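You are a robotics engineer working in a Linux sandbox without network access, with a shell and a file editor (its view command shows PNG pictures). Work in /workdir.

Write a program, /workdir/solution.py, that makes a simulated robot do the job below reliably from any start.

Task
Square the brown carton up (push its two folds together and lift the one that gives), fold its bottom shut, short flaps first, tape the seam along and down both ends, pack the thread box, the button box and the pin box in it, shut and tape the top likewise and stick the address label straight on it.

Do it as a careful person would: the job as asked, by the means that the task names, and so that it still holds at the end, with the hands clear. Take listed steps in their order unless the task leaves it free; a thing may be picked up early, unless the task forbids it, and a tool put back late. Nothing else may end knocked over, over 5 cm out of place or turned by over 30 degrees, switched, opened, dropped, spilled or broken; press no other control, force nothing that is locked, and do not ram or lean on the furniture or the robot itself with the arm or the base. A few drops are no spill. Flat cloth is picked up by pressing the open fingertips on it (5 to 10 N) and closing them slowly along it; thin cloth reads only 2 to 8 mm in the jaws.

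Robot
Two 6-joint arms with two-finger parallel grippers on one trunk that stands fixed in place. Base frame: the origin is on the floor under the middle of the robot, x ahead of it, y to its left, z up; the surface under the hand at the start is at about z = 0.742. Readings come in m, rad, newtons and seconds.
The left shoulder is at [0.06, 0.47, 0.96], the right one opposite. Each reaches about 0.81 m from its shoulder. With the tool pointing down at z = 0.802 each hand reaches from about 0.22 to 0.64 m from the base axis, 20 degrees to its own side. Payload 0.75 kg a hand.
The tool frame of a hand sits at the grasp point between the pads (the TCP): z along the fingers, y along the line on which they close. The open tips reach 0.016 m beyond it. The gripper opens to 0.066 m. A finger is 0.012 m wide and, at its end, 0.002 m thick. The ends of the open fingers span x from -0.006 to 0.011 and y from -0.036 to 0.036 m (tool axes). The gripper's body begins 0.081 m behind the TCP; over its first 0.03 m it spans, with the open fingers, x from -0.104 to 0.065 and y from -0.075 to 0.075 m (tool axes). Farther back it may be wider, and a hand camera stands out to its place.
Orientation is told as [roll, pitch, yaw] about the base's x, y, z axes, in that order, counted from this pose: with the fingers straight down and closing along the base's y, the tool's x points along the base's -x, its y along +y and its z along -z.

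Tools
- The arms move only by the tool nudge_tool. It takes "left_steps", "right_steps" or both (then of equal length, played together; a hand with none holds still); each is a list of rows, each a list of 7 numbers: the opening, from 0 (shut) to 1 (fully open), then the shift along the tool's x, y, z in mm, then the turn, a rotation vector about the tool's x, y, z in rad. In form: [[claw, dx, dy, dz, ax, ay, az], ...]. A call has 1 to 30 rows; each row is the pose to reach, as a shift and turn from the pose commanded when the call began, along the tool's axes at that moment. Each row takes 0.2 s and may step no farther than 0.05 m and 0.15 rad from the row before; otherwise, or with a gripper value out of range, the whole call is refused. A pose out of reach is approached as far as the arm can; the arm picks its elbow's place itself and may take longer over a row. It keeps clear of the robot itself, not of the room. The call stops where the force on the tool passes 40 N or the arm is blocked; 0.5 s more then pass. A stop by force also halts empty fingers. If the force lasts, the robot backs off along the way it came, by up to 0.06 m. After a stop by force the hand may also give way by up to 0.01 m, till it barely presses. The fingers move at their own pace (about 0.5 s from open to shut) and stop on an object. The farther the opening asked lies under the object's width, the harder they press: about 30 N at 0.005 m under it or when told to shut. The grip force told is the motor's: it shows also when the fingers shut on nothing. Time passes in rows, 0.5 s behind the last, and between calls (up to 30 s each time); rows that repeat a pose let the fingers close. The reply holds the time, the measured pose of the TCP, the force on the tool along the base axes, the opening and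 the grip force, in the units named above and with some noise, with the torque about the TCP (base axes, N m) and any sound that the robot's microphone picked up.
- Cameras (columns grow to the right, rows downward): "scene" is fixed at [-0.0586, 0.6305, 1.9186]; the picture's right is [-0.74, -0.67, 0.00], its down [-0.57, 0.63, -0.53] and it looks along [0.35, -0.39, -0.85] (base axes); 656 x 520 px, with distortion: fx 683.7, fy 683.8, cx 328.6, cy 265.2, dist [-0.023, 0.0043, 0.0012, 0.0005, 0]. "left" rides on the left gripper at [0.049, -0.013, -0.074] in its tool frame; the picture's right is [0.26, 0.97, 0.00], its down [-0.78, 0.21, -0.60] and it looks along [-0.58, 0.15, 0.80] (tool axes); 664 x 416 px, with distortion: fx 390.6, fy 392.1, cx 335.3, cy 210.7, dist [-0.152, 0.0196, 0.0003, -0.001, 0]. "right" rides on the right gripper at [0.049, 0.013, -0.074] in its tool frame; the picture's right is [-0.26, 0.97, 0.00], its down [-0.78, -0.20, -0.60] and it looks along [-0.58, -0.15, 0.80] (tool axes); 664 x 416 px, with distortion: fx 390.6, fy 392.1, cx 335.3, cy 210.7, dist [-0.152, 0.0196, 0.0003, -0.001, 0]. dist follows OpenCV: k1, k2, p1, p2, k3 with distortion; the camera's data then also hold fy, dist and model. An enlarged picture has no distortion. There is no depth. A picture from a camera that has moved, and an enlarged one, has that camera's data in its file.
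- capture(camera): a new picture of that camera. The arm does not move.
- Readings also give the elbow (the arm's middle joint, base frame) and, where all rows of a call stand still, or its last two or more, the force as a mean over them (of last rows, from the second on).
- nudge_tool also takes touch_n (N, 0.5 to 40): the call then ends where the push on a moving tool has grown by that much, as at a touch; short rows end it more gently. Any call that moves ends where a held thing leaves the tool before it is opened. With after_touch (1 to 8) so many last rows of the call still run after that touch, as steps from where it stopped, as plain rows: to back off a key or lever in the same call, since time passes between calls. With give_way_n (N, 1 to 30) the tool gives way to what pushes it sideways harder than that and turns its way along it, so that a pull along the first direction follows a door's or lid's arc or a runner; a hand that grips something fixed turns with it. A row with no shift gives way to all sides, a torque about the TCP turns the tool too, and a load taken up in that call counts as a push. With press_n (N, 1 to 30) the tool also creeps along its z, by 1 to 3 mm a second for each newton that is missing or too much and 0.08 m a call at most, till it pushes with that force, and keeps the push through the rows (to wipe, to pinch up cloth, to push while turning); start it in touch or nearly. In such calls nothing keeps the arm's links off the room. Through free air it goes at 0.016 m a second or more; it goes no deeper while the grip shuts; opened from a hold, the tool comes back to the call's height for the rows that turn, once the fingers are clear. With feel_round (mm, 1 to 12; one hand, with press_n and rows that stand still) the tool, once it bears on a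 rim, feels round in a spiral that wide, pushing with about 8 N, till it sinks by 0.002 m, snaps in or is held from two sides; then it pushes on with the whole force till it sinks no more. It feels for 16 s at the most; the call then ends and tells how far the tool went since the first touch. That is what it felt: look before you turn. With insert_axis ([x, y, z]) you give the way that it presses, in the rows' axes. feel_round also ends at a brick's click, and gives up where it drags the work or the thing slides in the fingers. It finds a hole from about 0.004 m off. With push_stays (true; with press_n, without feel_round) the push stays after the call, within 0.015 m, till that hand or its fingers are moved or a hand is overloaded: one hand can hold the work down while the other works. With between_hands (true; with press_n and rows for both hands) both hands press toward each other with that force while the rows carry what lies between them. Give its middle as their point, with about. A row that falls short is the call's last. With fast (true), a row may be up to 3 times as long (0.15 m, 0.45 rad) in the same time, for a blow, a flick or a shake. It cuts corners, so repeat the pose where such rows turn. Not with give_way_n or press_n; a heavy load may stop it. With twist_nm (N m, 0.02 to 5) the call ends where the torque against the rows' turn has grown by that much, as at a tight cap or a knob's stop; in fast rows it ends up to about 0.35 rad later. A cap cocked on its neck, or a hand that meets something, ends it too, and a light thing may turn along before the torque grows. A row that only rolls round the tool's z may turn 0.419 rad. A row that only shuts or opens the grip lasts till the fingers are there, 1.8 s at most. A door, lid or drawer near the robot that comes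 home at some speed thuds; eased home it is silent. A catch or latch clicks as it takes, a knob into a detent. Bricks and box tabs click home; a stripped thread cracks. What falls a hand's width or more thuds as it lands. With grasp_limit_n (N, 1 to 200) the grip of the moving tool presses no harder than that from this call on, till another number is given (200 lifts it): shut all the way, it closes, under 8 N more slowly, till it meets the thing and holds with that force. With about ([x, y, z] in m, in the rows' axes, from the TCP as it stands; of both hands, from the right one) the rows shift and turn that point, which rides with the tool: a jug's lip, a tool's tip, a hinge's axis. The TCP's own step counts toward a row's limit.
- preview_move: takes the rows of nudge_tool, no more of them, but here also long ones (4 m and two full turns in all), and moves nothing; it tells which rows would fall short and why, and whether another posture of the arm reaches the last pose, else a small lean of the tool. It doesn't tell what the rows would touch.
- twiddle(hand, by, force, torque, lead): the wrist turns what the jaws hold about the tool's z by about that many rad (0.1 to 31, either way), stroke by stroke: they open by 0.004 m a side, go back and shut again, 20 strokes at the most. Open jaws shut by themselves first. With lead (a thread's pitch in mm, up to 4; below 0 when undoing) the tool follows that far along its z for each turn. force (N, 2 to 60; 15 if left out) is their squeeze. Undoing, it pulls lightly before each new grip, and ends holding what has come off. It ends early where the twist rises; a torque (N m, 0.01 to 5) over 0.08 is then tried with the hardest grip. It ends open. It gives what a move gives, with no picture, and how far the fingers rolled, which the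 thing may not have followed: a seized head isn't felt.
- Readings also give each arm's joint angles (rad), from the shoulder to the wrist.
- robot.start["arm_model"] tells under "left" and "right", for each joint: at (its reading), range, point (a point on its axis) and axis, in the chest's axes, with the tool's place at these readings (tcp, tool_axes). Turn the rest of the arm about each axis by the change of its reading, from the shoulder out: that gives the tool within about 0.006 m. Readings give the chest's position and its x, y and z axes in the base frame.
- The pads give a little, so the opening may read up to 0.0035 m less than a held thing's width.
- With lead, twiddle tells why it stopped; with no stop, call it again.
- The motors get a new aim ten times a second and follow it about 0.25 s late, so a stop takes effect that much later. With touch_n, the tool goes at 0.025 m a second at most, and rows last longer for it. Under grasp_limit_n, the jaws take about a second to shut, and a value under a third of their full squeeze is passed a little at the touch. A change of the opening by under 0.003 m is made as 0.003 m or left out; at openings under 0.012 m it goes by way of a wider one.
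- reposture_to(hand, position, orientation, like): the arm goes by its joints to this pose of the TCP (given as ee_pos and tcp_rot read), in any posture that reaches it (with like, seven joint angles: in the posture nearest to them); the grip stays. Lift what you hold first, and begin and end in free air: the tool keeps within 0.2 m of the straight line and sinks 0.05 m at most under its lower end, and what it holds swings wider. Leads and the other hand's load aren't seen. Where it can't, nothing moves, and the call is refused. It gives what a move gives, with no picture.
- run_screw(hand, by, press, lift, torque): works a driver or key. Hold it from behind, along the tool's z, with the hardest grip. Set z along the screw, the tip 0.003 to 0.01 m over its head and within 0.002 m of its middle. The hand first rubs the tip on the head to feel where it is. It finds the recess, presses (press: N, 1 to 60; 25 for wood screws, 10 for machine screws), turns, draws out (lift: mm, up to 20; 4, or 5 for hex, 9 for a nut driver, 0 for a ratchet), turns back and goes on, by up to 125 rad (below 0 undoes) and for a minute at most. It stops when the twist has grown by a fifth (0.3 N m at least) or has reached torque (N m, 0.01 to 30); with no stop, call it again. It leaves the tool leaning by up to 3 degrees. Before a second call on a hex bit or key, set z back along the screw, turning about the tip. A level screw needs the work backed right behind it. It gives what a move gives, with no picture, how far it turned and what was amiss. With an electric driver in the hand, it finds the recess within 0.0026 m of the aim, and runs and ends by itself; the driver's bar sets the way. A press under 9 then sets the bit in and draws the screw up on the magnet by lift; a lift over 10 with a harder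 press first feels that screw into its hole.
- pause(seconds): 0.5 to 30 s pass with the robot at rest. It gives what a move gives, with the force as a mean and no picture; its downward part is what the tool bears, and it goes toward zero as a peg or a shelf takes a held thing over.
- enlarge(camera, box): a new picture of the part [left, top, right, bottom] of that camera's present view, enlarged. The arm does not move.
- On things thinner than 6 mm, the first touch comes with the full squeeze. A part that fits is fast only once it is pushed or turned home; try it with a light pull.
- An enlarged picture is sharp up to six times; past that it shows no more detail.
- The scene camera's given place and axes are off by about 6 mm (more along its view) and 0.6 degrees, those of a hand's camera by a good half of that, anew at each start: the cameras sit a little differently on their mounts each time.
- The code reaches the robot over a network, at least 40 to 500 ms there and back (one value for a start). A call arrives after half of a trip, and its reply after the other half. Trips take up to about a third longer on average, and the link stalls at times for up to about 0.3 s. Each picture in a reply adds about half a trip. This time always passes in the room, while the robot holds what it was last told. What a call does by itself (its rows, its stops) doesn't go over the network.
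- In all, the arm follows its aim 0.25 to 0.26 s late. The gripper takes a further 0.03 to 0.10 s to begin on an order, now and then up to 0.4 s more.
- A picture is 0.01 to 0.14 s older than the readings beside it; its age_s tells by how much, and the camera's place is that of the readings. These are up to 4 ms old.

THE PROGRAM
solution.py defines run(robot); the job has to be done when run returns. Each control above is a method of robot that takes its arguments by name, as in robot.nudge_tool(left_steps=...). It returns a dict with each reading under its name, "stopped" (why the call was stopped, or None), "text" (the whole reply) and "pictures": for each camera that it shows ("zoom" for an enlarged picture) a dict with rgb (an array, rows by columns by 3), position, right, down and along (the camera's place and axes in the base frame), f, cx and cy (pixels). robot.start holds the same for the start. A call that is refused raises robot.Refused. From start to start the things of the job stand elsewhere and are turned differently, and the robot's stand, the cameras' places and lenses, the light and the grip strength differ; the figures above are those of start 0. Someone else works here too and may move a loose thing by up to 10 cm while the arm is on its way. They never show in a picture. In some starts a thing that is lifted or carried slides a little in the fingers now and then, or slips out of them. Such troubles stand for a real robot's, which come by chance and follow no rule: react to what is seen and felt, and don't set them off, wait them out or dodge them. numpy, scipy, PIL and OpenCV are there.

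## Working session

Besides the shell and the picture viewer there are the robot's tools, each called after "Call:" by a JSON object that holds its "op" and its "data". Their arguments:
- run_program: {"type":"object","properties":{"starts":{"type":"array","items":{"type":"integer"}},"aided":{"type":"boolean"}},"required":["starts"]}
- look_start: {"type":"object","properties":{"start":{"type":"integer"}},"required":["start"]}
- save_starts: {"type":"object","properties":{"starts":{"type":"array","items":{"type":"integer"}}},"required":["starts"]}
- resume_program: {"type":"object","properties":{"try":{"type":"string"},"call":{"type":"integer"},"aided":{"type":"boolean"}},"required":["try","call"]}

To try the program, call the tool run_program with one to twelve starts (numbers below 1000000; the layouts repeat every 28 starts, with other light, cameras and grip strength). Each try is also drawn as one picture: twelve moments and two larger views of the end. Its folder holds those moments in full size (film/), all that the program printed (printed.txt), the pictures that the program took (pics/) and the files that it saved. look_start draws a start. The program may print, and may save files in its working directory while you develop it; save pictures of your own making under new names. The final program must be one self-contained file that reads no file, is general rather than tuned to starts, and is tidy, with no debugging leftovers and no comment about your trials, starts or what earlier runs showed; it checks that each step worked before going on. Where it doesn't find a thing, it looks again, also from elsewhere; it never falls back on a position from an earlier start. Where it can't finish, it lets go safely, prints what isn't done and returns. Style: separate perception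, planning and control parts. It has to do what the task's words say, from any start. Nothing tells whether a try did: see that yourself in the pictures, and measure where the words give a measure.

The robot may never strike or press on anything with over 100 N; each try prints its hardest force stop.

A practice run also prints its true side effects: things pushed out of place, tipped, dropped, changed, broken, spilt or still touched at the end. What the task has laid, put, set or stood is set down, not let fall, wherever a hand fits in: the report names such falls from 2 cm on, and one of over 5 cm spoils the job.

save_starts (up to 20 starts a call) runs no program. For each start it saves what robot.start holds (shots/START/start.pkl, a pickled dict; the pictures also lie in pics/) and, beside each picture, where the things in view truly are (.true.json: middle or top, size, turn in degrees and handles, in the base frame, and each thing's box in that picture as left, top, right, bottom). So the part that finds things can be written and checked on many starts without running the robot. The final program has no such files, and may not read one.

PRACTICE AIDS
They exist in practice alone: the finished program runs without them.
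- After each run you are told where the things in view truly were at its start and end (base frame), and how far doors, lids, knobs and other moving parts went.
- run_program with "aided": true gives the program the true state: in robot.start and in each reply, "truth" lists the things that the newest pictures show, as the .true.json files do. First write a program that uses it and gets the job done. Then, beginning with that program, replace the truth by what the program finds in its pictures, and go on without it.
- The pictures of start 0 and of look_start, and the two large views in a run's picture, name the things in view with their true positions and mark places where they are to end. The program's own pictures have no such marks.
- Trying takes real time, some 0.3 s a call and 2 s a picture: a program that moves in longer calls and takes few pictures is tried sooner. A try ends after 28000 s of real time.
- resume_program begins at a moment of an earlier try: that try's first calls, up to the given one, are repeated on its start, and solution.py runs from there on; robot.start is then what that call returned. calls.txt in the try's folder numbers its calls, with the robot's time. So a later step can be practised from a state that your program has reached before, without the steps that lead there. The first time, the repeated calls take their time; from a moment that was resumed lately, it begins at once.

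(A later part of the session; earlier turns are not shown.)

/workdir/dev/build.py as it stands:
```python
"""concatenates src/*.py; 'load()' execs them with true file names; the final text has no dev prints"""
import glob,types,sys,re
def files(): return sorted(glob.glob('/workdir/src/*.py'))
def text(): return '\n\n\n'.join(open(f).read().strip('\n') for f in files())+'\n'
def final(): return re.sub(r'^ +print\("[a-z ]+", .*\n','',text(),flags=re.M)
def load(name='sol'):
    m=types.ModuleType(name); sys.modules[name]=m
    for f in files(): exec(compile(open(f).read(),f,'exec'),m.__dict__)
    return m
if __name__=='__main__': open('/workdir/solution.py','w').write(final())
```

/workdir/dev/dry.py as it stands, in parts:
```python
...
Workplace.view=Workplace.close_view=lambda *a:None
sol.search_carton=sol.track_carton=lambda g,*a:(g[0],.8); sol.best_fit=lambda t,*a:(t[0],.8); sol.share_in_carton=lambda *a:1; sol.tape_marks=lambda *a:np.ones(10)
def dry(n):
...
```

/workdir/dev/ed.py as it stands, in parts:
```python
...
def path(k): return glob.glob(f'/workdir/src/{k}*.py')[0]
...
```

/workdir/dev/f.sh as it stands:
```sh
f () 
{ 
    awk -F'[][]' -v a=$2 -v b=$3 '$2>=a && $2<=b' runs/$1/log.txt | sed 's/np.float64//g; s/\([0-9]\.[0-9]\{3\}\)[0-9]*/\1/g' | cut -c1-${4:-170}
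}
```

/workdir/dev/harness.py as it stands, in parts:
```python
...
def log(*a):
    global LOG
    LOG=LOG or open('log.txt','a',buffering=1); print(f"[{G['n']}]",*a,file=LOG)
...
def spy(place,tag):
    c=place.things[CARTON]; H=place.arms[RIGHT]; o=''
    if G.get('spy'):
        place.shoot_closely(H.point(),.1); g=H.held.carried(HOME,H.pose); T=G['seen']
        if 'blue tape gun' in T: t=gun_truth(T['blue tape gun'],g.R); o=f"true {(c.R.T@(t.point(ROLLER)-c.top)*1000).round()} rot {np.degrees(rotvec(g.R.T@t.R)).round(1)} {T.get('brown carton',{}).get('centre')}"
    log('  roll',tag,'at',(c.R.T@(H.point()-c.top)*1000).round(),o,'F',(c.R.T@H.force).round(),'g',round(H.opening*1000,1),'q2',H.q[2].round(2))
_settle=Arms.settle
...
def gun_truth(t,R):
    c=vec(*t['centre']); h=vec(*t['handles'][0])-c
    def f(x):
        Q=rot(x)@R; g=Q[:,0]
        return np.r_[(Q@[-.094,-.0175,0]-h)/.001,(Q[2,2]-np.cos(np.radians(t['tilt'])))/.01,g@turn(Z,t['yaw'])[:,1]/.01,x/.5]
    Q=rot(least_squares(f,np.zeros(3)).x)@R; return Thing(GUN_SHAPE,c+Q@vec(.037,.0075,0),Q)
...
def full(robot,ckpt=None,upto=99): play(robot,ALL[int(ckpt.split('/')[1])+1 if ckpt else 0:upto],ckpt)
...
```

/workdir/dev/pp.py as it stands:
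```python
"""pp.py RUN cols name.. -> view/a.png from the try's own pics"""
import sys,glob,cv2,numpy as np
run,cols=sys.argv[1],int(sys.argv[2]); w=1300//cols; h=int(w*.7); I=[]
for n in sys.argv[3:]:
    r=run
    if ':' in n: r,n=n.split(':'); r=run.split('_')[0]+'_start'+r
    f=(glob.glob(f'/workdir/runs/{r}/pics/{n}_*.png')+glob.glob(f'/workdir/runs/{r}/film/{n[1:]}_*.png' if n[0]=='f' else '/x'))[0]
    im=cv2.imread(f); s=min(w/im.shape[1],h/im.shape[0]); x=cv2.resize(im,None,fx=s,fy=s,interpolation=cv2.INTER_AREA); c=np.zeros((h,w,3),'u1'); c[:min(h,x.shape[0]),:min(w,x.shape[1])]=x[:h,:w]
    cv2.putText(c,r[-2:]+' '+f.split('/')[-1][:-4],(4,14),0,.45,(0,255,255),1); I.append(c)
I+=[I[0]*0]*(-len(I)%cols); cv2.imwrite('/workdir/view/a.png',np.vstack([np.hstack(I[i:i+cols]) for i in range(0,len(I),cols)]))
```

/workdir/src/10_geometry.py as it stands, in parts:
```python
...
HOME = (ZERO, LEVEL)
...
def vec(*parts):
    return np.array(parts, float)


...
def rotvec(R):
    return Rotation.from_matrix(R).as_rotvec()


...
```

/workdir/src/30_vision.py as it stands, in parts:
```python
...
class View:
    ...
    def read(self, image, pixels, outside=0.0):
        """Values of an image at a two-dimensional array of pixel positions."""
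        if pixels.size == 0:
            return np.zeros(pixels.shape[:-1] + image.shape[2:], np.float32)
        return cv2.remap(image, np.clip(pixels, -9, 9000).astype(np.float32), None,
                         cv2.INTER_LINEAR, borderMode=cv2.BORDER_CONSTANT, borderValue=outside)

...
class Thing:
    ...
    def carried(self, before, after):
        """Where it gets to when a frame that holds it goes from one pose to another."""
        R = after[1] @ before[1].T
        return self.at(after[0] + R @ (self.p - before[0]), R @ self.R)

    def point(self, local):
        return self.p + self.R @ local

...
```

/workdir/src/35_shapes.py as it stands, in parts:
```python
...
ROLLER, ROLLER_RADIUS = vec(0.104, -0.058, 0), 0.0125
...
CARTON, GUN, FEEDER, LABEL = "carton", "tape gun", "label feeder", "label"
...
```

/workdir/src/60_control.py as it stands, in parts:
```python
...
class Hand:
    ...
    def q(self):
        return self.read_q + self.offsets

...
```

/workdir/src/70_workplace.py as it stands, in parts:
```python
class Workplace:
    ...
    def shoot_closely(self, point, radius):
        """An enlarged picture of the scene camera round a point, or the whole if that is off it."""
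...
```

View /workdir/view/a.png

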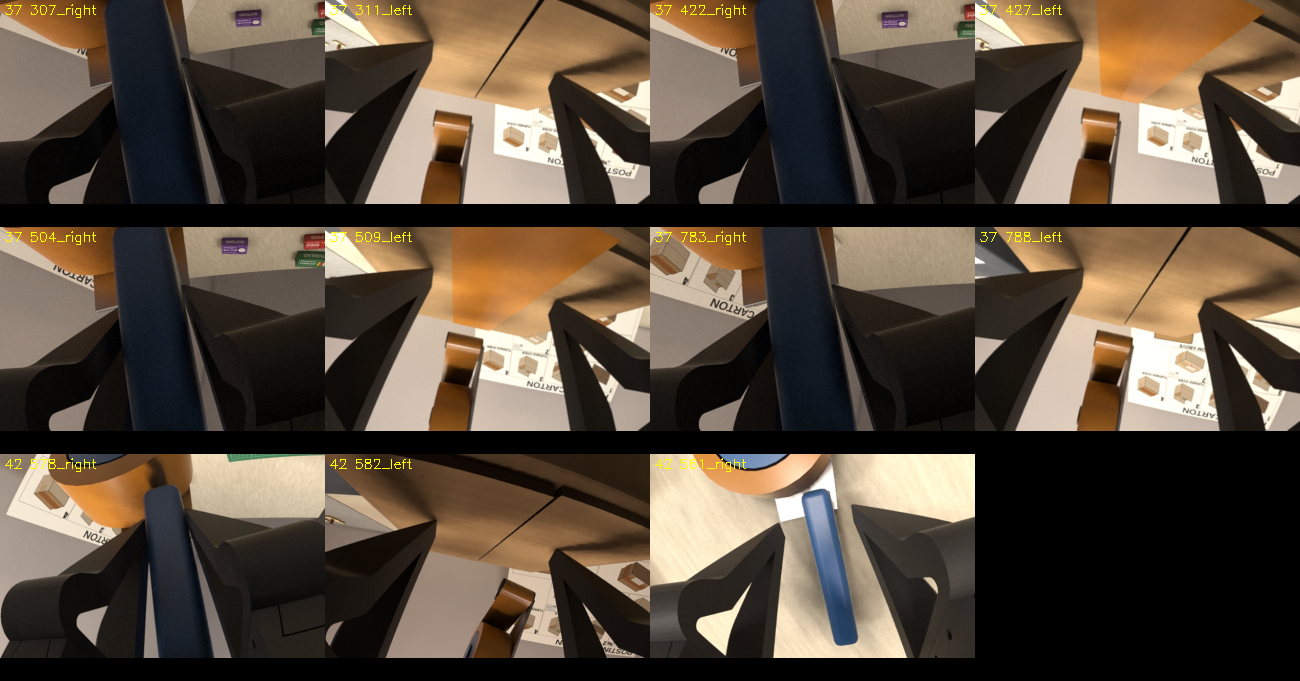

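View /workdir/runs/099_start37/film.png

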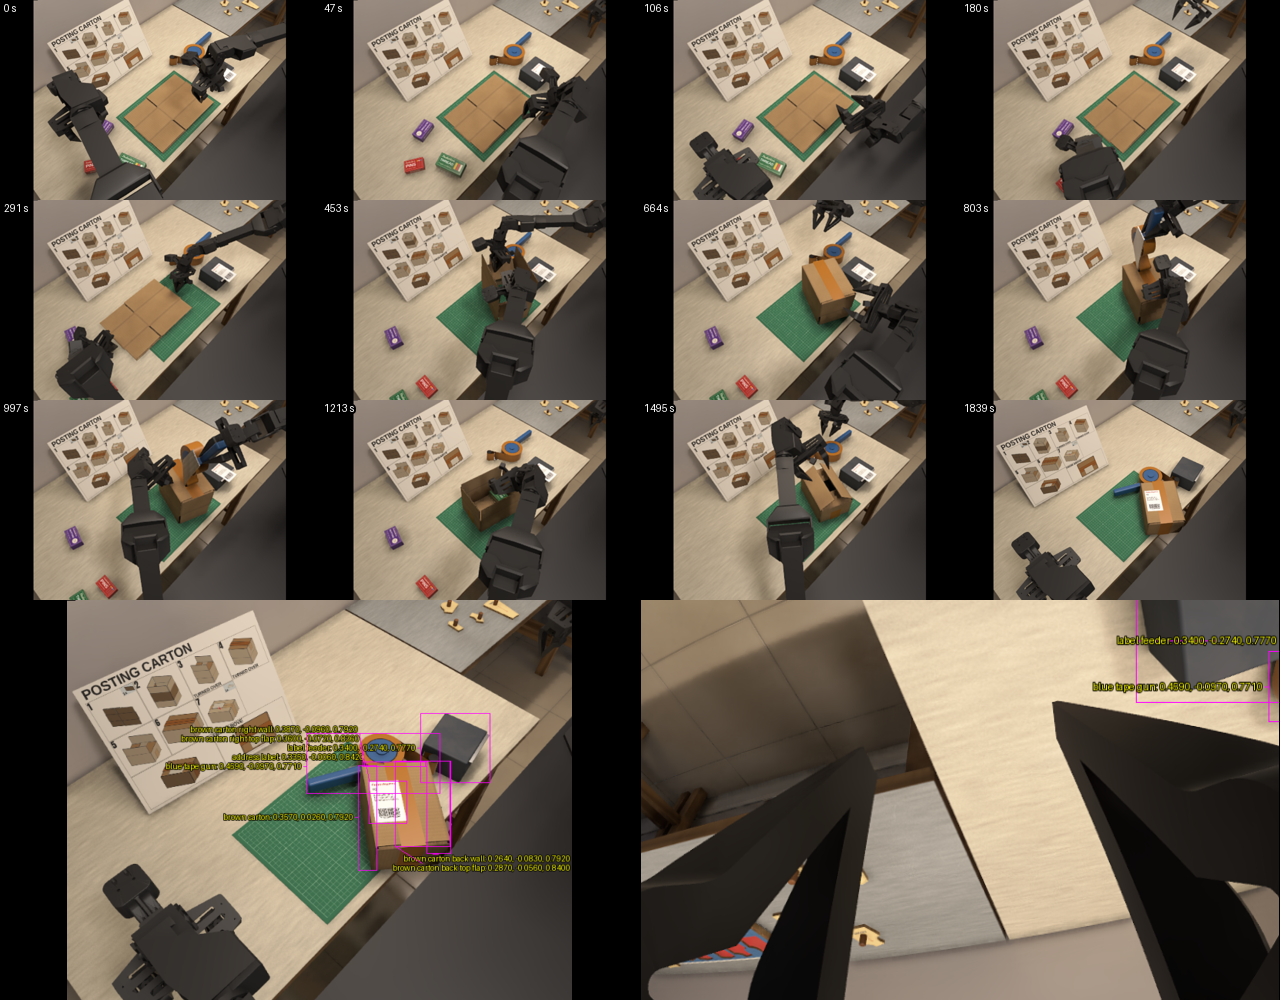

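```bash
cd /workdir && python3 dev/pp.py 099_start37 4 355 358 361 366 369 389 472 476 478 483 553 567 569 573 756 759 762 768 827 906 909 917 920 928; ls runs/099_start31/pics | grep png | tail -32 | tr '\n' ' '
```

```text
705_right.png 706_zoom.png 718_scene.png 719_zoom.png 720_zoom.png 721_zoom.png 723_left.png 725_left.png 727_right.png 729_right.png 731_right.png 732_zoom.png 746_scene.png 747_zoom.png 748_zoom.png 749_zoom.png 751_left.png 753_left.png 755_right.png 757_right.png 759_right.png 760_zoom.png 772_scene.png 773_zoom.png 774_zoom.png 775_zoom.png 777_left.png 779_left.png 781_right.png 783_right.png 785_right.png 786_zoom.png 
```

View /workdir/view/a.png

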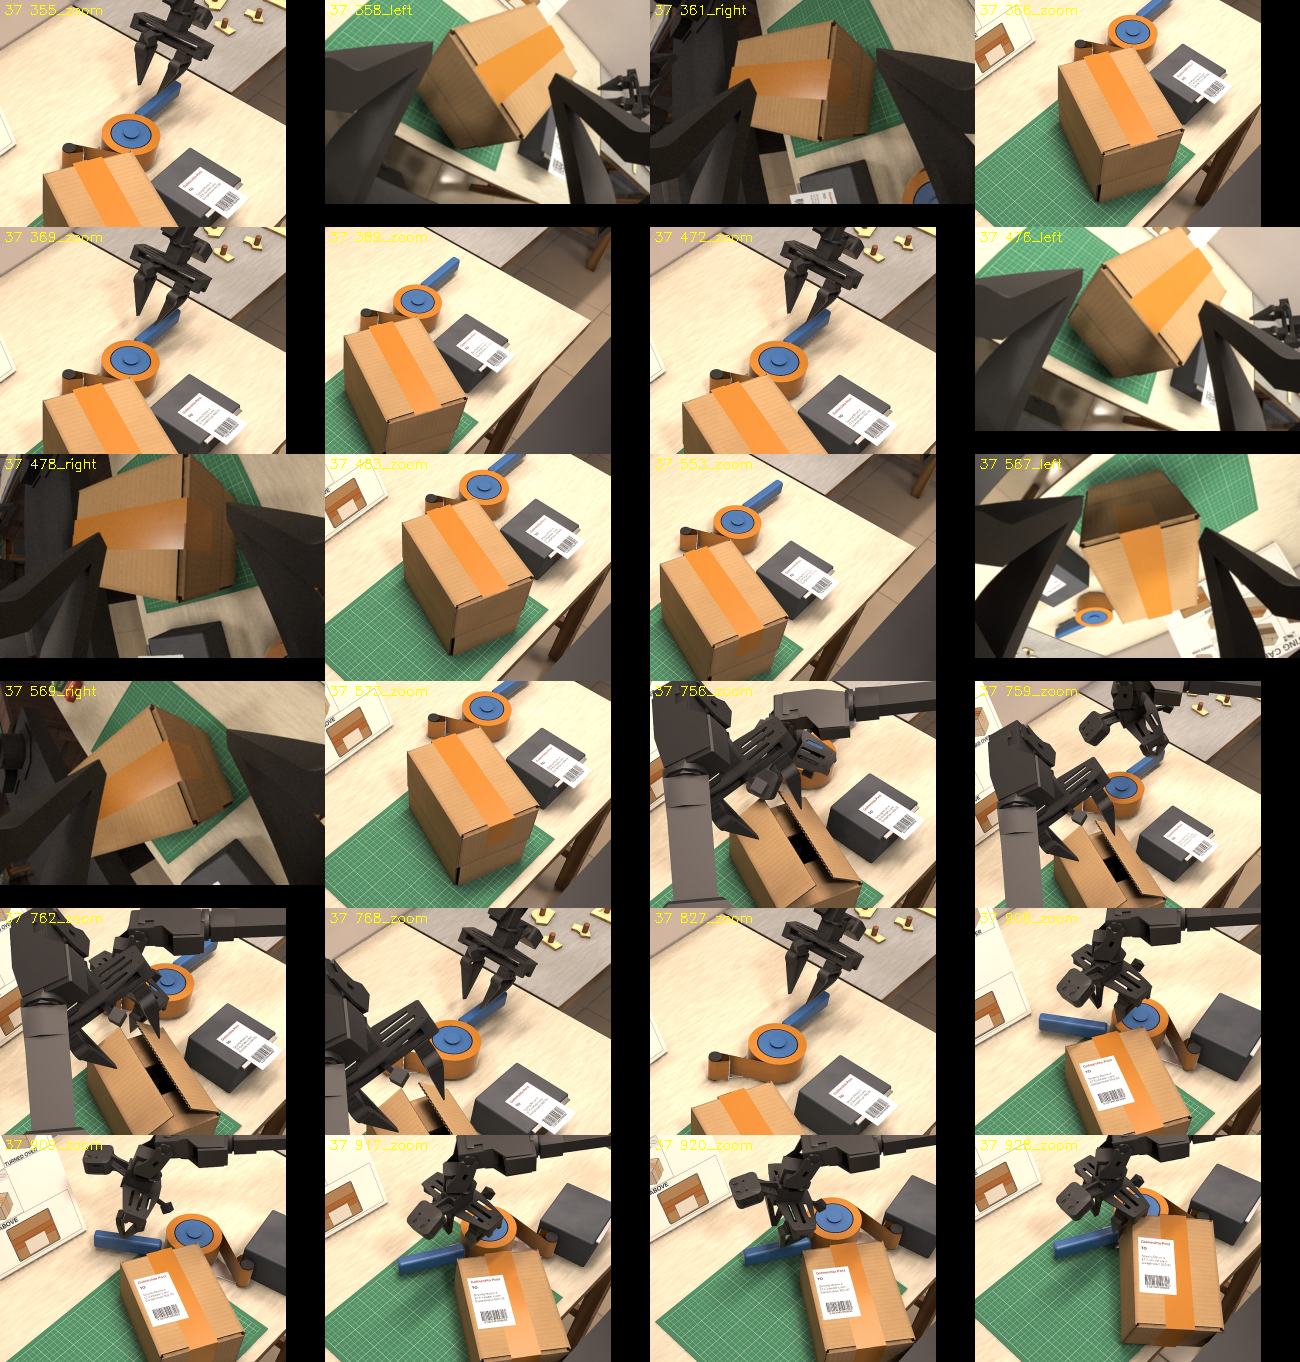

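```bash
cd /workdir && sed -i 's/^sol.search_carton=sol.track_carton/sol.fit_held_label=lambda l,*a:(l,.8); sol.search_carton=sol.track_carton/' dev/dry.py && python3 - <<'EOF'
s=open('/workdir/dev/harness.py').read()
s=s.replace("'g',round(H.opening*1000,1),'q2',H.q[2].round(2))","'g',round(H.opening*1000,1),'ff',round(G['last']['right_finger_force']),'q2',H.q[2].round(2))")
open('/workdir/dev/harness.py','w').write(s)
EOF
cat > dev/sol_full.py <<'EOF'
import sys; sys.path.insert(0,'/workdir/dev')
from harness import *
def run(robot): full(robot)
EOF
cat > solution.py <<'EOF'
import sys; sys.path.insert(0,'/workdir/dev')
from harness import *
def run(robot): full(robot,None,7)
EOF
```

```text
(no output)
```

Call:
{"op": "run_program", "data": {"starts": [31,37], "aided": true}}

```text
start 31: the program ran to its end; ended at 829 s after 393 calls; force stops 0; side effects: none; picture: runs/100_start31/film.png
truly, at the start (base frame, m): brown carton middle [0.391, 0.113, 0.744], turned -76.0 degrees; thread box middle [0.336, 0.301, 0.757], turned 171.0 degrees; brown carton inside top [0.351, 0.102, 0.815], turned -76.0 degrees; button box middle [0.583, 0.303, 0.756], turned -103.0 degrees; pin box middle [0.357, 0.404, 0.753], turned 62.0 degrees; address label middle [0.32, -0.25, 0.815], turned -89.0 degrees; brown carton back bottom flap middle [0.344, -0.043, 0.753], turned to 0.0 degrees (shut 90.0, open 0.0); brown carton back wall middle [0.426, -0.023, 0.753], turned to 178.0 degrees (shut 90.0, open 0.0); brown carton front bottom flap middle [0.31, 0.092, 0.744], turned to 0.0 degrees (shut 90.0, open 0.0); brown carton back top flap middle [0.507, -0.002, 0.753], turned to 0.0 degrees (shut 90.0, open 0.0); brown carton left bottom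 flap middle [0.307, 0.122, 0.75], turned to 0.0 degrees (shut 90.0, open 0.0); label feeder middle [0.353, -0.249, 0.777], turned -89.0 degrees; brown carton left wall middle [0.384, 0.142, 0.75], turned to 2.0 degrees (shut 90.0, open 0.0); brown carton front top flap middle [0.473, 0.133, 0.744], turned to 0.0 degrees (shut 90.0, open 0.0); brown carton left top flap middle [0.462, 0.162, 0.75], turned to 0.0 degrees (shut 90.0, open 0.0); blue tape gun middle [0.546, -0.357, 0.769], turned 97.0 degrees
truly, at the end (base frame, m): brown carton middle [0.468, 0.035, 0.792], turned -99.0 degrees; thread box middle [0.321, 0.53, 0.757], turned -160.0 degrees; brown carton inside top [0.397, 0.046, 0.75], turned -99.0 degrees; button box middle [0.583, 0.303, 0.756], turned -103.0 degrees; pin box middle [0.473, 0.382, 0.753], turned 2.0 degrees; address label middle [0.32, -0.25, 0.815], turned -89.0 degrees; brown carton right top flap middle [0.381, -0.054, 0.872], turned to -0.0 degrees (shut 90.0, open 0.0); brown carton left top flap middle [0.412, 0.147, 0.872], turned to 0.0 degrees (shut 90.0, open 0.0); brown carton back top flap middle [0.326, 0.058, 0.876], turned to 0.1 degrees (shut 90.0, open 0.0); brown carton front top flap middle [0.467, 0.035, 0.876], turned to 0.8 degrees (shut 90.0, open 0.0); brown carton right wall middle [0.381, -0.054, 0.792], turned to 90.1 degrees (shut 90.0, open 0.0); brown carton left wall middle [0.412, 0.147, 0.792], turned to 90.1 degrees (shut 90.0, open 0.0); brown carton back wall middle [0.326, 0.058, 0.792], turned to 89.9 degrees (shut 90.0, open 0.0); brown carton right bottom flap middle [0.387, -0.019, 0.748], turned to 89.9 degrees (shut 90.0, open 0.0); brown carton left bottom flap middle [0.407, 0.112,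 0.748], turned to 89.9 degrees (shut 90.0, open 0.0); brown carton back bottom flap middle [0.361, 0.052, 0.744], turned to 90.3 degrees (shut 90.0, open 0.0)
truly, parts that move: brown carton back bottom flap turns from 90 (shut) to 0 (open) degrees: 0 at the start, -0.1 to 90.3 on the way, 90.3 at the end; brown carton back wall turns from 90 (shut) to 0 (open) degrees: 178 at the start, 45 to 178 on the way, 89.9 at the end; brown carton front bottom flap turns from 90 (shut) to 0 (open) degrees: 0 at the start, 0 to 90.3 on the way, 90.2 at the end; brown carton back top flap turns from 90 (shut) to 0 (open) degrees: 0 at the start, -0.4 to 3 on the way, 0.1 at the end; brown carton left bottom flap turns from 90 (shut) to 0 (open) degrees: 0 at the start, 0 to 144.7 on the way, 89.9 at the end; brown carton left wall turns from 90 (shut) to 0 (open) degrees: 2 at the start, 2 to 135 on the way, 90.1 at the end; brown carton front top flap turns from 90 (shut) to 0 (open) degrees: 0 at the start, -0.4 to 4.1 on the way, 0.8 at the end; brown carton left top flap turns from 90 (shut) to 0 (open) degrees: 0 at the start, 0 to 0 on the way, 0 at the end

start 37: the program ran to its end; ended at 793 s after 387 calls; force stops 0; side effects: none; picture: runs/100_start37/film.png
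truly, at the start (base frame, m): brown carton middle [0.413, 0.12, 0.744], turned -90.0 degrees; thread box middle [0.346, 0.338, 0.757], turned -160.0 degrees; brown carton inside top [0.371, 0.12, 0.815], turned -90.0 degrees; button box middle [0.539, 0.32, 0.756], turned 105.0 degrees; pin box middle [0.447, 0.436, 0.753], turned -121.0 degrees; address label middle [0.343, -0.24, 0.815], turned -90.0 degrees; brown carton back bottom flap middle [0.329, -0.02, 0.753], turned to 0.0 degrees (shut 90.0, open 0.0); brown carton back wall middle [0.413, -0.02, 0.753], turned to 178.0 degrees (shut 90.0, open 0.0); brown carton front bottom flap middle [0.329, 0.12, 0.744], turned to 0.0 degrees (shut 90.0, open 0.0); brown carton left bottom flap middle [0.333, 0.15, 0.75], turned to 0.0 degrees (shut 90.0, open 0.0); brown carton left wall middle [0.413, 0.15, 0.75], turned to 2.0 degrees (shut 90.0, open 0.0); brown carton back top flap middle [0.497, -0.02, 0.753], turned to 0.0 degrees (shut 90.0, open 0.0); label feeder middle [0.376, -0.24, 0.777], turned -90.0 degrees; brown carton front top flap middle [0.497, 0.12, 0.744], turned to 0.0 degrees (shut 90.0, open 0.0); brown carton left top flap middle [0.493, 0.15, 0.75], turned to 0.0 degrees (shut 90.0, open 0.0); blue tape gun middle [0.552, -0.306, 0.769], turned 93.0 degrees
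truly, at the end (base frame, m): brown carton middle [0.47, 0.03, 0.792], turned -98.0 degrees; thread box middle [0.351, 0.553, 0.757], turned 170.0 degrees; brown carton inside top [0.398, 0.04, 0.75], turned -98.0 degrees; button box middle [0.549, 0.403, 0.756], turned 136.0 degrees; pin box middle [0.349, 0.451, 0.753], turned 179.0 degrees; address label middle [0.343, -0.24, 0.815], turned -90.0 degrees; brown carton left top flap middle [0.412, 0.141, 0.872], turned to -0.3 degrees (shut 90.0, open 0.0); brown carton back top flap middle [0.327, 0.049, 0.876], turned to -0.0 degrees (shut 90.0, open 0.0); brown carton right top flap middle [0.385, -0.061, 0.872], turned to 0.2 degrees (shut 90.0, open 0.0); brown carton left wall middle [0.412, 0.141, 0.792], turned to 89.9 degrees (shut 90.0, open 0.0); brown carton back wall middle [0.327, 0.049, 0.792], turned to 90.1 degrees (shut 90.0, open 0.0); brown carton front top flap middle [0.469, 0.03, 0.876], turned to 0.7 degrees (shut 90.0, open 0.0); brown carton right wall middle [0.385, -0.061, 0.792], turned to 89.9 degrees (shut 90.0, open 0.0); brown carton left bottom flap middle [0.407, 0.105, 0.748], turned to 89.9 degrees (shut 90.0, open 0.0); brown carton back bottom flap middle [0.362, 0.045, 0.744], turned to 90.3 degrees (shut 90.0, open 0.0); brown carton front bottom flap middle [0.434, 0.035, 0.744], turned to 90.2 degrees (shut 90.0, open 0.0)
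truly, parts that move: brown carton back bottom flap turns from 90 (shut) to 0 (open) degrees: 0 at the start, -1 to 90.3 on the way, 90.3 at the end; brown carton back wall turns from 90 (shut) to 0 (open) degrees: 178 at the start, 45 to 178 on the way, 90.1 at the end; brown carton front bottom flap turns from 90 (shut) to 0 (open) degrees: 0 at the start, -0.3 to 90.3 on the way, 90.2 at the end; brown carton left bottom flap turns from 90 (shut) to 0 (open) degrees: 0 at the start, 0 to 144.5 on the way, 89.9 at the end; brown carton left wall turns from 90 (shut) to 0 (open) degrees: 2 at the start, 2 to 135 on the way, 89.9 at the end; brown carton back top flap turns from 90 (shut) to 0 (open) degrees: 0 at the start, -1.5 to 2.7 on the way, -0 at the end; brown carton front top flap turns from 90 (shut) to 0 (open) degrees: 0 at the start, -0.2 to 6.2 on the way, 0.7 at the end; brown carton left top flap turns from 90 (shut) to 0 (open) degrees: 0 at the start, -0.3 to 0 on the way, -0.3 at the end
```

```bash
cd /workdir && for s in 31 37; do echo == $s; grep -h "recognise tape\|gun \|roll \|heard\|tape \|Trying\|!!" runs/100_start$s/log.txt | sed 's/np.float64//g' | cut -c1-150 | grep -v "heard rip" | tail -32; done; ls runs/099_start31/pics | grep png | awk -F_ '$1>270' | sed 's/.png//; s/_zoom/z/; s/_left/l/; s/_right/r/; s/_scene/s/' | tr '\n' ' '
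```

```text
== 31
[265]   roll (-0.114, (0.0014966221015957713), 26, 8, -1) at [-104.    0.   -3.]  F [ -5.   2. -11.] g 22.3 ff 30 q2 1.16
[266]   roll (-0.114, (0.0028004376350056585), 26, 9.5, -1) at [-102.   -1.    1.]  F [ -6.   2. -11.] g 22.5 ff 30 q2 1.15
[267]   roll (-0.114, (0.004337396909101121), 26, 11, -1) at [-101.   -0.    3.]  F [ -5.  -1. -10.] g 22.6 ff 30 q2 1.15
[268]   roll (-0.114, (0.005745768869214372), 26, 12.5, -1) at [-97.  -0.   4.]  F [-12.   9.  -7.] g 22.7 ff 30 q2 1.14
[269]   roll (-0.114, (-0.015378082220001258), 26, 12.5, -1) at [-95.   3. -15.]  F [-7.  1.  1.] g 22.7 ff 30 q2 1.19
[270] heard snap
[270]   roll (-0.114, (-0.015378082220001258), 44, 7, 0) at [-87.   1. -14.]  F [-13.  17.  -5.] g 23.6 ff 30 q2 1.27
[271]   roll (-0.13, 0.04, 58, 0, 0) at [-124.    1.   41.]  F [-2.  3. -9.] g 22.3 ff 30 q2 1.11
[276]   roll (-0.1, 0.065, 62, 0, 0) at [-95.   2.  68.]  F [-2.  4. -9.] g 22.2 ff 30 q2 1.07
[286] recognise tape gun [ 0.532 -0.324  0.769] 97 [0.53]
[296] tape [-0.01 -0.    0.75  0.72  0.72  0.7   0.68  0.68  0.22  0.22]
[299] recognise tape gun [ 0.532 -0.323  0.769] 97 [0.51]
[321] gun 0.59 [ 7.  3. 12.] [ 0. -2.  1.]
[322]   roll (0.124, -0.04, 78, 0, 0) at [125.  -1. -43.]  F [ 9. 18. -1.] g 21.7 ff 30 q2 1.22
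[324]   roll (0.109, -0.002, 78, -7, 0) at [99.  6.  4.]  F [ -0. -12.  -6.] g 22.3 ff 30 q2 1.11
[325]   roll (0.111, 0.028, 77, -1, 0) at [100.   2.  24.]  F [ -5. -14. -11.] g 21.7 ff 30 q2 1.01
[328]   roll (0.088, 0.026, 77, -1, 0) at [86.  0. 27.]  F [ 8. 20.  4.] g 21.7 ff 30 q2 1.08
[329]   roll (0.035, 0.014, 77, -1, -12) at [45. -1. 15.]  F [ 6. 12.  9.] g 21.7 ff 30 q2 1.22
[335]   roll (-0.104, 0.014, 45, -1, -10) at [-119.   -5.   -2.]  F [  5. -11.  -6.] g 21.7 ff 30 q2 1.25
[336]   roll (-0.119, -0.005, 28, 0, 0) at [-117.    1.   -3.]  F [  7. -11.  -4.] g 21.7 ff 29 q2 1.2
[337]   roll (-0.114, -0.0086, 26, 2, -1) at [-115.   -0.   -9.]  F [-3.  1.  1.] g 21.7 ff 29 q2 1.22
[338]   roll (-0.114, (-0.007427353607676405), 26, 3.5, -1) at [-115.   -1.  -10.]  F [-1. -3. -4.] g 21.7 ff 30 q2 1.22
[339]   roll (-0.114, (-0.007389822834020097), 26, 5, -1) at [-114.   -0.   -9.]  F [-4. -1. -3.] g 21.8 ff 30 q2 1.22
[340]   roll (-0.114, (-0.006623954720750861), 26, 6.5, -1) at [-113.    0.   -8.]  F [-4. -0. -5.] g 21.8 ff 30 q2 1.22
[341]   roll (-0.114, (-0.005397547147149426), 26, 8, -1) at [-110.   -1.   -7.]  F [-6.  0. -7.] g 22.0 ff 30 q2 1.22
[342]   roll (-0.114, (-0.02994181485504234), 26, 8, -1) at [-109.    3.  -28.]  F [-7.  0.  0.] g 22.2 ff 30 q2 1.26
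[343] heard snap
[343]   roll (-0.114, (-0.02994181485504234), 44, 7, 0) at [-97.   1. -31.]  F [-13.  16.  -6.] g 23.3 ff 30 q2 1.35
[344]   roll (-0.13, 0.04, 58, 0, 0) at [-125.   -1.   43.]  F [ -0.   2. -10.] g 23.1 ff 30 q2 1.11
[349]   roll (-0.1, 0.065, 62, 0, 0) at [-95.  -0.  67.]  F [ -1.   3. -10.] g 23.0 ff 30 q2 1.08
[358] recognise tape gun [ 0.532 -0.32   0.769] 97 [0.55]
[368] tape [0.72 0.79 0.75 0.74 0.73 0.69 0.69 0.68 0.25 0.24]
== 37
[66] recognise tape gun [ 0.542 -0.264  0.769] 93 [0.63]
[162] !! stopped in row 3 (right hand): the arm was blocked; the commanded pose is now the measured one
[162] Trying again, as stopped in row 3 (right hand): the arm was blocked; the commanded pose is now the measured one.
[293] recognise tape gun [ 0.542 -0.264  0.769] 95 [0.67]
[315] gun 0.55 [ 5.  4. 22.] [-0. -4.  1.]
[316]   roll (0.124, -0.04, 78, 0, 0) at [122.  -1. -41.]  F [ 9. 18. -2.] g 21.6 ff 33 q2 1.29
[317]   roll (0.109, -0.002, 78, -7, 0) at [102.   3.  -5.]  F [  5.  -0. -11.] g 22.2 ff 33 q2 1.2
[318]   roll (0.111, 0.028, 77, -1, 0) at [101.   2.  25.]  F [ -6. -14. -11.] g 21.9 ff 33 q2 1.08
[320]   roll (0.088, 0.026, 77, -1, 0) at [85.  2. 26.]  F [ 7. 20.  3.] g 21.6 ff 33 q2 1.15
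[321]   roll (0.035, 0.014, 77, -1, -12) at [43. -0. 14.]  F [ 5. 13.  8.] g 21.6 ff 32 q2 1.27
[330]   roll (-0.104, 0.014, 45, -1, -10) at [-118.   -2.   -1.]  F [  5. -10.  -6.] g 21.9 ff 33 q2 1.3
[331]   roll (-0.119, -0.005, 28, 0, 0) at [-117.    3.   -3.]  F [  8. -12.  -3.] g 21.6 ff 32 q2 1.25
[333]   roll (-0.114, -0.0086, 26, 2, -1) at [-113.    0.  -10.]  F [-1.  1.  0.] g 21.6 ff 32 q2 1.25
[334]   roll (-0.114, (-0.006043120941391898), 26, 3.5, -1) at [-111.   -2.   -9.]  F [ 1. -4. -6.] g 21.6 ff 32 q2 1.25
[335]   roll (-0.114, (-0.003993507327456033), 26, 5, -1) at [-109.   -1.   -7.]  F [ -3.   1. -11.] g 21.6 ff 32 q2 1.25
[336]   roll (-0.114, (-0.0022718130533754544), 26, 6.5, -1) at [-107.   -1.   -3.]  F [ -4.   2. -11.] g 21.9 ff 33 q2 1.24
[337]   roll (-0.114, (-3.1358398052289474e-05), 26, 8, -1) at [-104.   -1.    0.]  F [ -8.   6. -10.] g 21.9 ff 33 q2 1.24
[338]   roll (-0.114, (0.002383875813178638), 26, 9.5, -1) at [-103.   -1.    2.]  F [ -6.   2. -11.] g 21.9 ff 33 q2 1.23
[339]   roll (-0.114, (0.003680314202098571), 26, 11, -1) at [-102.   -1.    2.]  F [-13.  11. -10.] g 21.9 ff 33 q2 1.23
[340]   roll (-0.114, (-0.020866777214783368), 26, 11, -1) at [-101.   -0.  -21.]  F [-7.  1. -0.] g 22.2 ff 33 q2 1.27
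[341] heard snap
[341]   roll (-0.114, (-0.020866777214783368), 44, 7, 0) at [-96.   2. -22.]  F [-13.  16.  -7.] g 22.5 ff 33 q2 1.35
[342]   roll (-0.13, 0.04, 58, 0, 0) at [-128.    1.   40.]  F [ -1.   5. -10.] g 22.2 ff 33 q2 1.16
[346]   roll (-0.1, 0.065, 62, 0, 0) at [-98.   2.  67.]  F [ -2.   3. -10.] g 21.9 ff 33 q2 1.12
[355] recognise tape gun [ 0.539 -0.259  0.769] 95 [0.66]
[365] tape [0.7  0.72 0.63 0.66 0.66 0.72 0.76 0.8  0.24 0.26]
271z 286z 287l 288r 293l 294z 333r 334z 337l 340r 344z 348z 349l 350r 365s 367l 369r 370z 374l 375z 386z 387l 388r 397l 401l 402z 414z 415l 416r 424l 429l 430z 441z 442l 443r 451l 454z 455l 456r 468l 470r 471z 474z 475l 476r 493l 495r 496z 499z 500l 501r 515l 517r 518z 520r 521z 536z 537l 538r 541l 542z 581r 582z 585l 587r 592z 594r 595z 607l 608z 609z 610l 611r 643l 646z 648r 649z 664s 665z 666z 667z 669l 671l 673r 675r 677r 678z 692s 693z 694z 695z 697l 699l 701r 703r 705r 706z 718s 719z 720z 721z 723l 725l 727r 729r 731r 732z 746s 747z 748z 749z 751l 753l 755r 757r 759r 760z 772s 773z 774z 775z 777l 779l 781r 783r 785r 786z 
```

```bash
cd /workdir && . dev/f.sh; grep CKPT runs/100_start31/log.txt | tr '\n' ' '; grep CKPT runs/100_start37/log.txt | tr '\n' ' '; echo; f 100_start31 238 266 130 | grep -v "true\|track"; cat dev/tp.py | head -20
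cat > solution.py <<'EOF'
import sys; sys.path.insert(0,'/workdir/dev')
from harness import *
import harness
def spy(place,tag):
    c=place.things[CARTON]; H=place.arms[RIGHT]; o=''
    if tag[0]<-.05:
        place.shoot_closely(c.top-.05*c.u,.25); g=H.held.carried(HOME,H.pose); T=G['seen']
        W=[vec(*T[k]['centre']) for k in ('brown carton','brown carton back wall') if k in T]
        if 'blue tape gun' in T: t=gun_truth(T['blue tape gun'],g.R); o=f"true {(c.R.T@(t.point(ROLLER)-c.top)*1000).round()} rot {np.degrees(rotvec(g.R.T@t.R)).round(1)}"
        if len(W)==2: o+=f" carton {(c.R.T@(np.mean(W,0)-c.centre)*1000).round()} {T['brown carton']['yaw']} {T['brown carton']['tilt']}"
        o+=' '+' '.join(f"{''.join(w[0] if w!='back' else 'K' for w in n.split()[2:])}={t['now']:.0f}" for n,t in sorted(T.items()) if 'now' in t and 'top flap' in n and abs(t['now'])>.9)
    log('  roll',np.round(tag,4),'at',(c.R.T@(H.point()-c.top)*1000).round(),o,'g',round(H.opening*1000,1))
harness.spy=spy
def run(robot): full(robot,'100_start31/4',6)
EOF
```

```text
[51] CKPT 0 t=117 real=77 cpu=3 [65] CKPT 1 t=131 real=91 cpu=6 [142] CKPT 2 t=290 real=246 cpu=25 [171] CKPT 3 t=335 real=285 cpu=27 [214] CKPT 4 t=429 real=369 cpu=30 [368] CKPT 5 t=774 real=689 cpu=33 [393] CKPT 6 t=829 real=732 cpu=35 [52] CKPT 0 t=129 real=85 cpu=3 [66] CKPT 1 t=145 real=99 cpu=5 [211] CKPT 2 t=402 real=322 cpu=19 [242] CKPT 3 t=454 real=365 cpu=21 [290] CKPT 4 t=566 real=455 cpu=24 [365] CKPT 5 t=737 real=618 cpu=25 [387] CKPT 6 t=792 real=661 cpu=26 
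[243] bear [ 0.001 -0.001   0.003]
[245] gun 0.61 [ 2.  2. 21.] [ 0. -4.  0.]
[246]   roll (0.124, -0.04, 78, 0, 0) at [123.   1. -43.]  F [ 8. 18. -2.] g 21.8 ff 30 q2 1.31
[248] heard rip, rip
[248]   roll (0.109, -0.002, 78, -7, 0) at [98.  4.  2.]  F [ 4. -1. -8.] g 22.1 ff 30 q2 1.2
[249]   roll (0.111, 0.028, 77, -1, 0) at [100.   0.  27.]  F [ -6. -16. -11.] g 22.0 ff 31 q2 1.11
[251]   roll (0.088, 0.026, 77, -1, 0) at [85.  1. 26.]  F [ 7. 19.  2.] g 21.9 ff 30 q2 1.16
[252] heard rip
[252]   roll (0.035, 0.014, 77, -1, -12) at [43. -1. 14.]  F [ 3. 12.  8.] g 21.8 ff 30 q2 1.28
[253] heard rip
[257] bear [-0.000 -0.000 -0.002]
[258] heard rip, rip
[259] heard rip, rip, rip
[259]   roll (-0.104, 0.014, 45, -1, -10) at [-107.   -3.   10.]  F [  7. -11.  -2.] g 21.8 ff 30 q2 1.23
[260]   roll (-0.119, -0.005, 28, 0, 0) at [-118.    1.   -3.]  F [  9. -11.  -4.] g 21.8 ff 30 q2 1.16
[261]   roll (-0.114, -0.008, 26, 2, -1) at [-115.   -1.  -11.]  F [-3.  1.  0.] g 21.9 ff 30 q2 1.17
[262]   roll (-0.114, (-0.008), 26, 3.5, -1) at [-113.   -0.  -10.]  F [-5.  2. -2.] g 21.9 ff 30 q2 1.17
[263]   roll (-0.114, (-0.006), 26, 5, -1) at [-110.   -1.   -9.]  F [-0. -3. -7.] g 22.0 ff 30 q2 1.17
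[264]   roll (-0.114, (-0.003), 26, 6.5, -1) at [-105.   -0.   -7.]  F [ -6.   3. -11.] g 22.2 ff 30 q2 1.17
[265]   roll (-0.114, (0.001), 26, 8, -1) at [-104.    0.   -3.]  F [ -5.   2. -11.] g 22.3 ff 30 q2 1.16
[266]   roll (-0.114, (0.002), 26, 9.5, -1) at [-102.   -1.    1.]  F [ -6.   2. -11.] g 22.5 ff 30 q2 1.15
"""compact tape log: tp.py RUN..."""
import sys,re,glob
for run in sys.argv[1:]:
  for d in sorted(glob.glob(f'/workdir/runs/{run}')):
    print('==',d.split('/')[-1]); o=''
    for l in open(d+'/log.txt'):
        l=l.replace('np.float64','')
        m=re.match(r'\[(\d+)\]\s+roll \(([^,]+), \(?([^,)]+)\)?, (\d+), ([^,]+), ([^)]+)\) at \[([^\]]+)\].* g ([\d.]+) q2',l)
        if 'gun ' in l and l.split()[1]=='gun': o=l.split()[0]+' '
        if 'heard' in l and o: o+=''.join(w[0].upper() for w in l.split('heard')[1].replace(',',' ').split())
        if m:
            a,ab,r,f,dn=[float(x) for x in m.groups()[1:6]]; at=[int(float(x)) for x in m[7].split()]
            if a<-.11 and a>-.125 and r<40: o+=f'|{f:g}N {at[0]},{at[1]},{at[2]} g{m[8][1:]} '
            elif a==.035: o+=f'|on z{at[2]} '
            elif a==-.104: o+=f'|al '
            elif a==.109: o+=f'|up{at[0]} '
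            elif a==.088: o+='|in '
            elif r>40 and a<-.11 and a>-.125: o+=f'|c{r:g} '
        if ' tape [' in l: v=[float(x) for x in l.split('[')[2].strip(']\n').split()]; print(o,''.join('#' if x>.08 else '.' for x in v)); o=''
```

Call:
{"op": "resume_program", "data": {"try": "100_start31", "call": 214, "aided": true}}

```text
start 31: the program ran to its end; ended at 780 s after 182 calls; force stops 0; side effects: none; picture: runs/101_start31/film.png
truly, at the start (base frame, m): brown carton middle [0.391, 0.113, 0.744], turned -76.0 degrees; thread box middle [0.336, 0.301, 0.757], turned 171.0 degrees; brown carton inside top [0.351, 0.102, 0.815], turned -76.0 degrees; button box middle [0.583, 0.303, 0.756], turned -103.0 degrees; pin box middle [0.357, 0.404, 0.753], turned 62.0 degrees; address label middle [0.32, -0.25, 0.815], turned -89.0 degrees; brown carton back bottom flap middle [0.344, -0.043, 0.753], turned to 0.0 degrees (shut 90.0, open 0.0); brown carton back wall middle [0.426, -0.023, 0.753], turned to 178.0 degrees (shut 90.0, open 0.0); brown carton front bottom flap middle [0.31, 0.092, 0.744], turned to 0.0 degrees (shut 90.0, open 0.0); brown carton back top flap middle [0.507, -0.002, 0.753], turned to 0.0 degrees (shut 90.0, open 0.0); brown carton left bottom flap middle [0.307, 0.122, 0.75], turned to 0.0 degrees (shut 90.0, open 0.0); label feeder middle [0.353, -0.249, 0.777], turned -89.0 degrees; brown carton left wall middle [0.384, 0.142, 0.75], turned to 2.0 degrees (shut 90.0, open 0.0); brown carton front top flap middle [0.473, 0.133, 0.744], turned to 0.0 degrees (shut 90.0, open 0.0); brown carton left top flap middle [0.462, 0.162, 0.75], turned to 0.0 degrees (shut 90.0, open 0.0); blue tape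 gun middle [0.546, -0.357, 0.769], turned 97.0 degrees
truly, at the end (base frame, m): brown carton middle [0.371, -0.084, 0.861], turned -25.0 degrees; thread box middle [0.321, 0.53, 0.757], turned -160.0 degrees; brown carton inside top [0.402, -0.019, 0.903], turned -25.0 degrees; button box middle [0.583, 0.303, 0.756], turned -103.0 degrees; pin box middle [0.473, 0.382, 0.753], turned 2.0 degrees; address label middle [0.32, -0.25, 0.815], turned -89.0 degrees; label feeder middle [0.353, -0.249, 0.777], turned -89.0 degrees; blue tape gun middle [0.548, -0.35, 0.769], turned 98.0 degrees; brown carton front bottom flap middle [0.386, -0.052, 0.909], turned to 90.3 degrees (shut 90.0, open 0.0)
truly, parts that move: brown carton back bottom flap turns from 90 (shut) to 0 (open) degrees: 0 at the start, -0.1 to 90.3 on the way, 90.3 at the end; brown carton back wall turns from 90 (shut) to 0 (open) degrees: 178 at the start, 45 to 178 on the way, 89.6 at the end; brown carton front bottom flap turns from 90 (shut) to 0 (open) degrees: 0 at the start, 0 to 90.3 on the way, 90.3 at the end; brown carton back top flap turns from 90 (shut) to 0 (open) degrees: 0 at the start, -0.4 to 3 on the way, 1.5 at the end; brown carton left bottom flap turns from 90 (shut) to 0 (open) degrees: 0 at the start, 0 to 144.7 on the way, 90 at the end; brown carton left wall turns from 90 (shut) to 0 (open) degrees: 2 at the start, 2 to 135 on the way, 90.4 at the end; brown carton front top flap turns from 90 (shut) to 0 (open) degrees: 0 at the start, -1.2 to 4.1 on the way, 0.8 at the end; brown carton left top flap turns from 90 (shut) to 0 (open) degrees: 0 at the start, 0 to 0 on the way, 0 at the end
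```

```bash
cd /workdir && grep "roll \[-0.1\|heard\|tape \[\|gun 0\|Trying" runs/101_start31/log.txt | tail -32 | cut -c1-190
```

```text
[266]   roll [-0.114  -0.0086 26.      2.     -1.    ] at [-117.   -0.  -13.] true [-117.   -2.  -18.] rot [-0.7 -0.6 -2. ] carton [-0.  4. -0.] -27.0 90  g 21.9
[268]   roll [-0.114  -0.0086 26.      3.5    -1.    ] at [-116.   -1.  -14.] true [-116.   -3.  -20.] rot [-0.2 -1.2 -2.2] carton [-0.  4. -0.] -27.0 90  g 21.9
[270]   roll [-0.114  -0.0085 26.      5.     -1.    ] at [-113.    0.  -14.] true [-117.   -9.  -23.] rot [ 0.9 -3.  -3.7] carton [-0.  4. -0.] -27.0 90  g 22.0
[272]   roll [-0.114  -0.0053 26.      6.5    -1.    ] at [-107.    0.  -10.] true [-119.  -13.  -26.] rot [ 3.1 -5.5 -6.3] carton [-0.  4. -0.] -27.0 90  g 22.4
[274]   roll [-0.114  -0.0003 26.      8.     -1.    ] at [-106.    0.   -5.] true [-120.  -15.  -21.] rot [ 3.6 -6.3 -6.6] carton [-0.  4. -0.] -27.0 90  g 22.4
[276]   roll [-0.114  0.001 26.     9.5   -1.   ] at [-105.   -0.   -3.] true [-119.  -15.  -21.] rot [ 3.4 -6.1 -6.7] carton [-0.  4. -0.] -27.0 90  g 22.5
[278]   roll [-0.114   0.0015 26.     11.     -1.    ] at [-103.    0.   -1.] true [-120.  -19.  -20.] rot [ 5.3 -7.9 -7.2] carton [-0.  4. -0.] -27.0 90  g 22.7
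[280]   roll [-0.114   0.0032 26.     12.5    -1.    ] at [-100.   -1.    0.] true [-118.  -25.  -19.] rot [  8.  -10.3  -7.1] carton [ 0.  4. -0.] -27.0 90  g 22.9
[282]   roll [-0.114  -0.0184 26.     12.5    -1.    ] at [-96.   2. -18.] true [-119.  -30.  -38.] rot [  9.3 -12.9  -7.4] carton [ 2.  5. -0.] -26.0 90 Ktf=1 g 23.0
[283] heard snap
[284]   roll [-0.114  -0.0184 44.      7.      0.    ] at [-88.   2. -19.] true [-121.  -30.  -33.] rot [ 10.1 -13.6  -8.9] carton [ 4.  7. -0.] -25.0 90 Ktf=2 g 23.7
[286]   roll [-0.13  0.04 58.    0.    0.  ] at [-126.   -1.   43.] true [-146.  -23.   38.] rot [ 4.8 -8.5 -6.5] carton [ 4.  7. -0.] -25.0 90 Ktf=2 g 22.4
[292]   roll [-0.1    0.065 62.     0.     0.   ] at [-95.   3.  66.] true [-114.  -22.   63.] rot [ 3.4 -8.6 -6.3] carton [ 4.  8. -0.] -25.0 90 Ktf=2 g 22.4
[312] tape [0.   0.   0.73 0.74 0.74 0.72 0.69 0.65 0.27 0.24]
[339] gun 0.58 [9. 2. 3.] [ 0. -1.  0.]
[341] heard rip, rip
[347] heard rip, rip
[353] heard rip, rip, rip
[354] heard rip, rip, rip
[357]   roll [-0.119 -0.005 28.     0.     0.   ] at [-117.    1.   -3.] true [-113.    4.   -3.] rot [-0.6  1.  -0.2] carton [ 3.  2. -0.] -25.0 90 ftf=1 g 21.7
[359]   roll [-0.114  -0.0086 26.      2.     -1.    ] at [-116.    0.  -10.] true [-113.    2.  -13.] rot [-1.   1.1 -0.9] carton [ 3.  2. -0.] -25.0 90 ftf=1 g 21.7
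[361]   roll [-0.114  -0.0082 26.      3.5    -1.    ] at [-116.   -1.  -11.] true [-114.    2.  -15.] rot [-0.9  1.2 -1.6] carton [ 3.  2. -0.] -25.0 90 ftf=1 g 21.7
[362] heard rip
[363]   roll [-0.114  -0.0083 26.      5.     -1.    ] at [-115.   -2.  -10.] true [-114.    2.  -16.] rot [-0.8  1.2 -1.8] carton [ 3.  2. -0.] -25.0 90 ftf=1 g 21.8
[365]   roll [-0.114  -0.0076 26.      6.5    -1.    ] at [-114.   -1.   -9.] true [-113.    4.  -15.] rot [ 0.1  1.2 -2. ] carton [ 3.  2. -0.] -25.0 90 ftf=1 g 21.9
[366] heard rip
[367]   roll [-0.114  -0.0333 26.      6.5    -1.    ] at [-112.    2.  -31.] true [-114.    8.  -39.] rot [-0.3  1.5 -2.8] carton [ 3.  2. -0.] -25.0 90 ftf=1 g 22.0
[368] heard snap
[369]   roll [-0.114  -0.0333 44.      6.5     0.    ] at [-101.    1.  -33.] true [-115.    7.  -46.] rot [-0.3  1.6 -6.6] carton [ 3.  2. -0.] -25.0 90 ftf=1 g 23.0
[371]   roll [-0.13  0.04 58.    0.    0.  ] at [-122.   -1.   42.] true [-137.    4.   34.] rot [-1.3  1.6 -6.6] carton [ 3.  2. -0.] -25.0 90 ftf=1 g 23.0
[377]   roll [-0.1    0.065 62.     0.     0.   ] at [-93.  -2.  68.] true [-108.    2.   61.] rot [-1.4  1.6 -6.3] carton [ 3.  5. -0.] -25.0 90 Ktf=2 g 22.9
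[396] tape [0.7  0.87 0.75 0.72 0.72 0.71 0.73 0.72 0.27 0.24]
```

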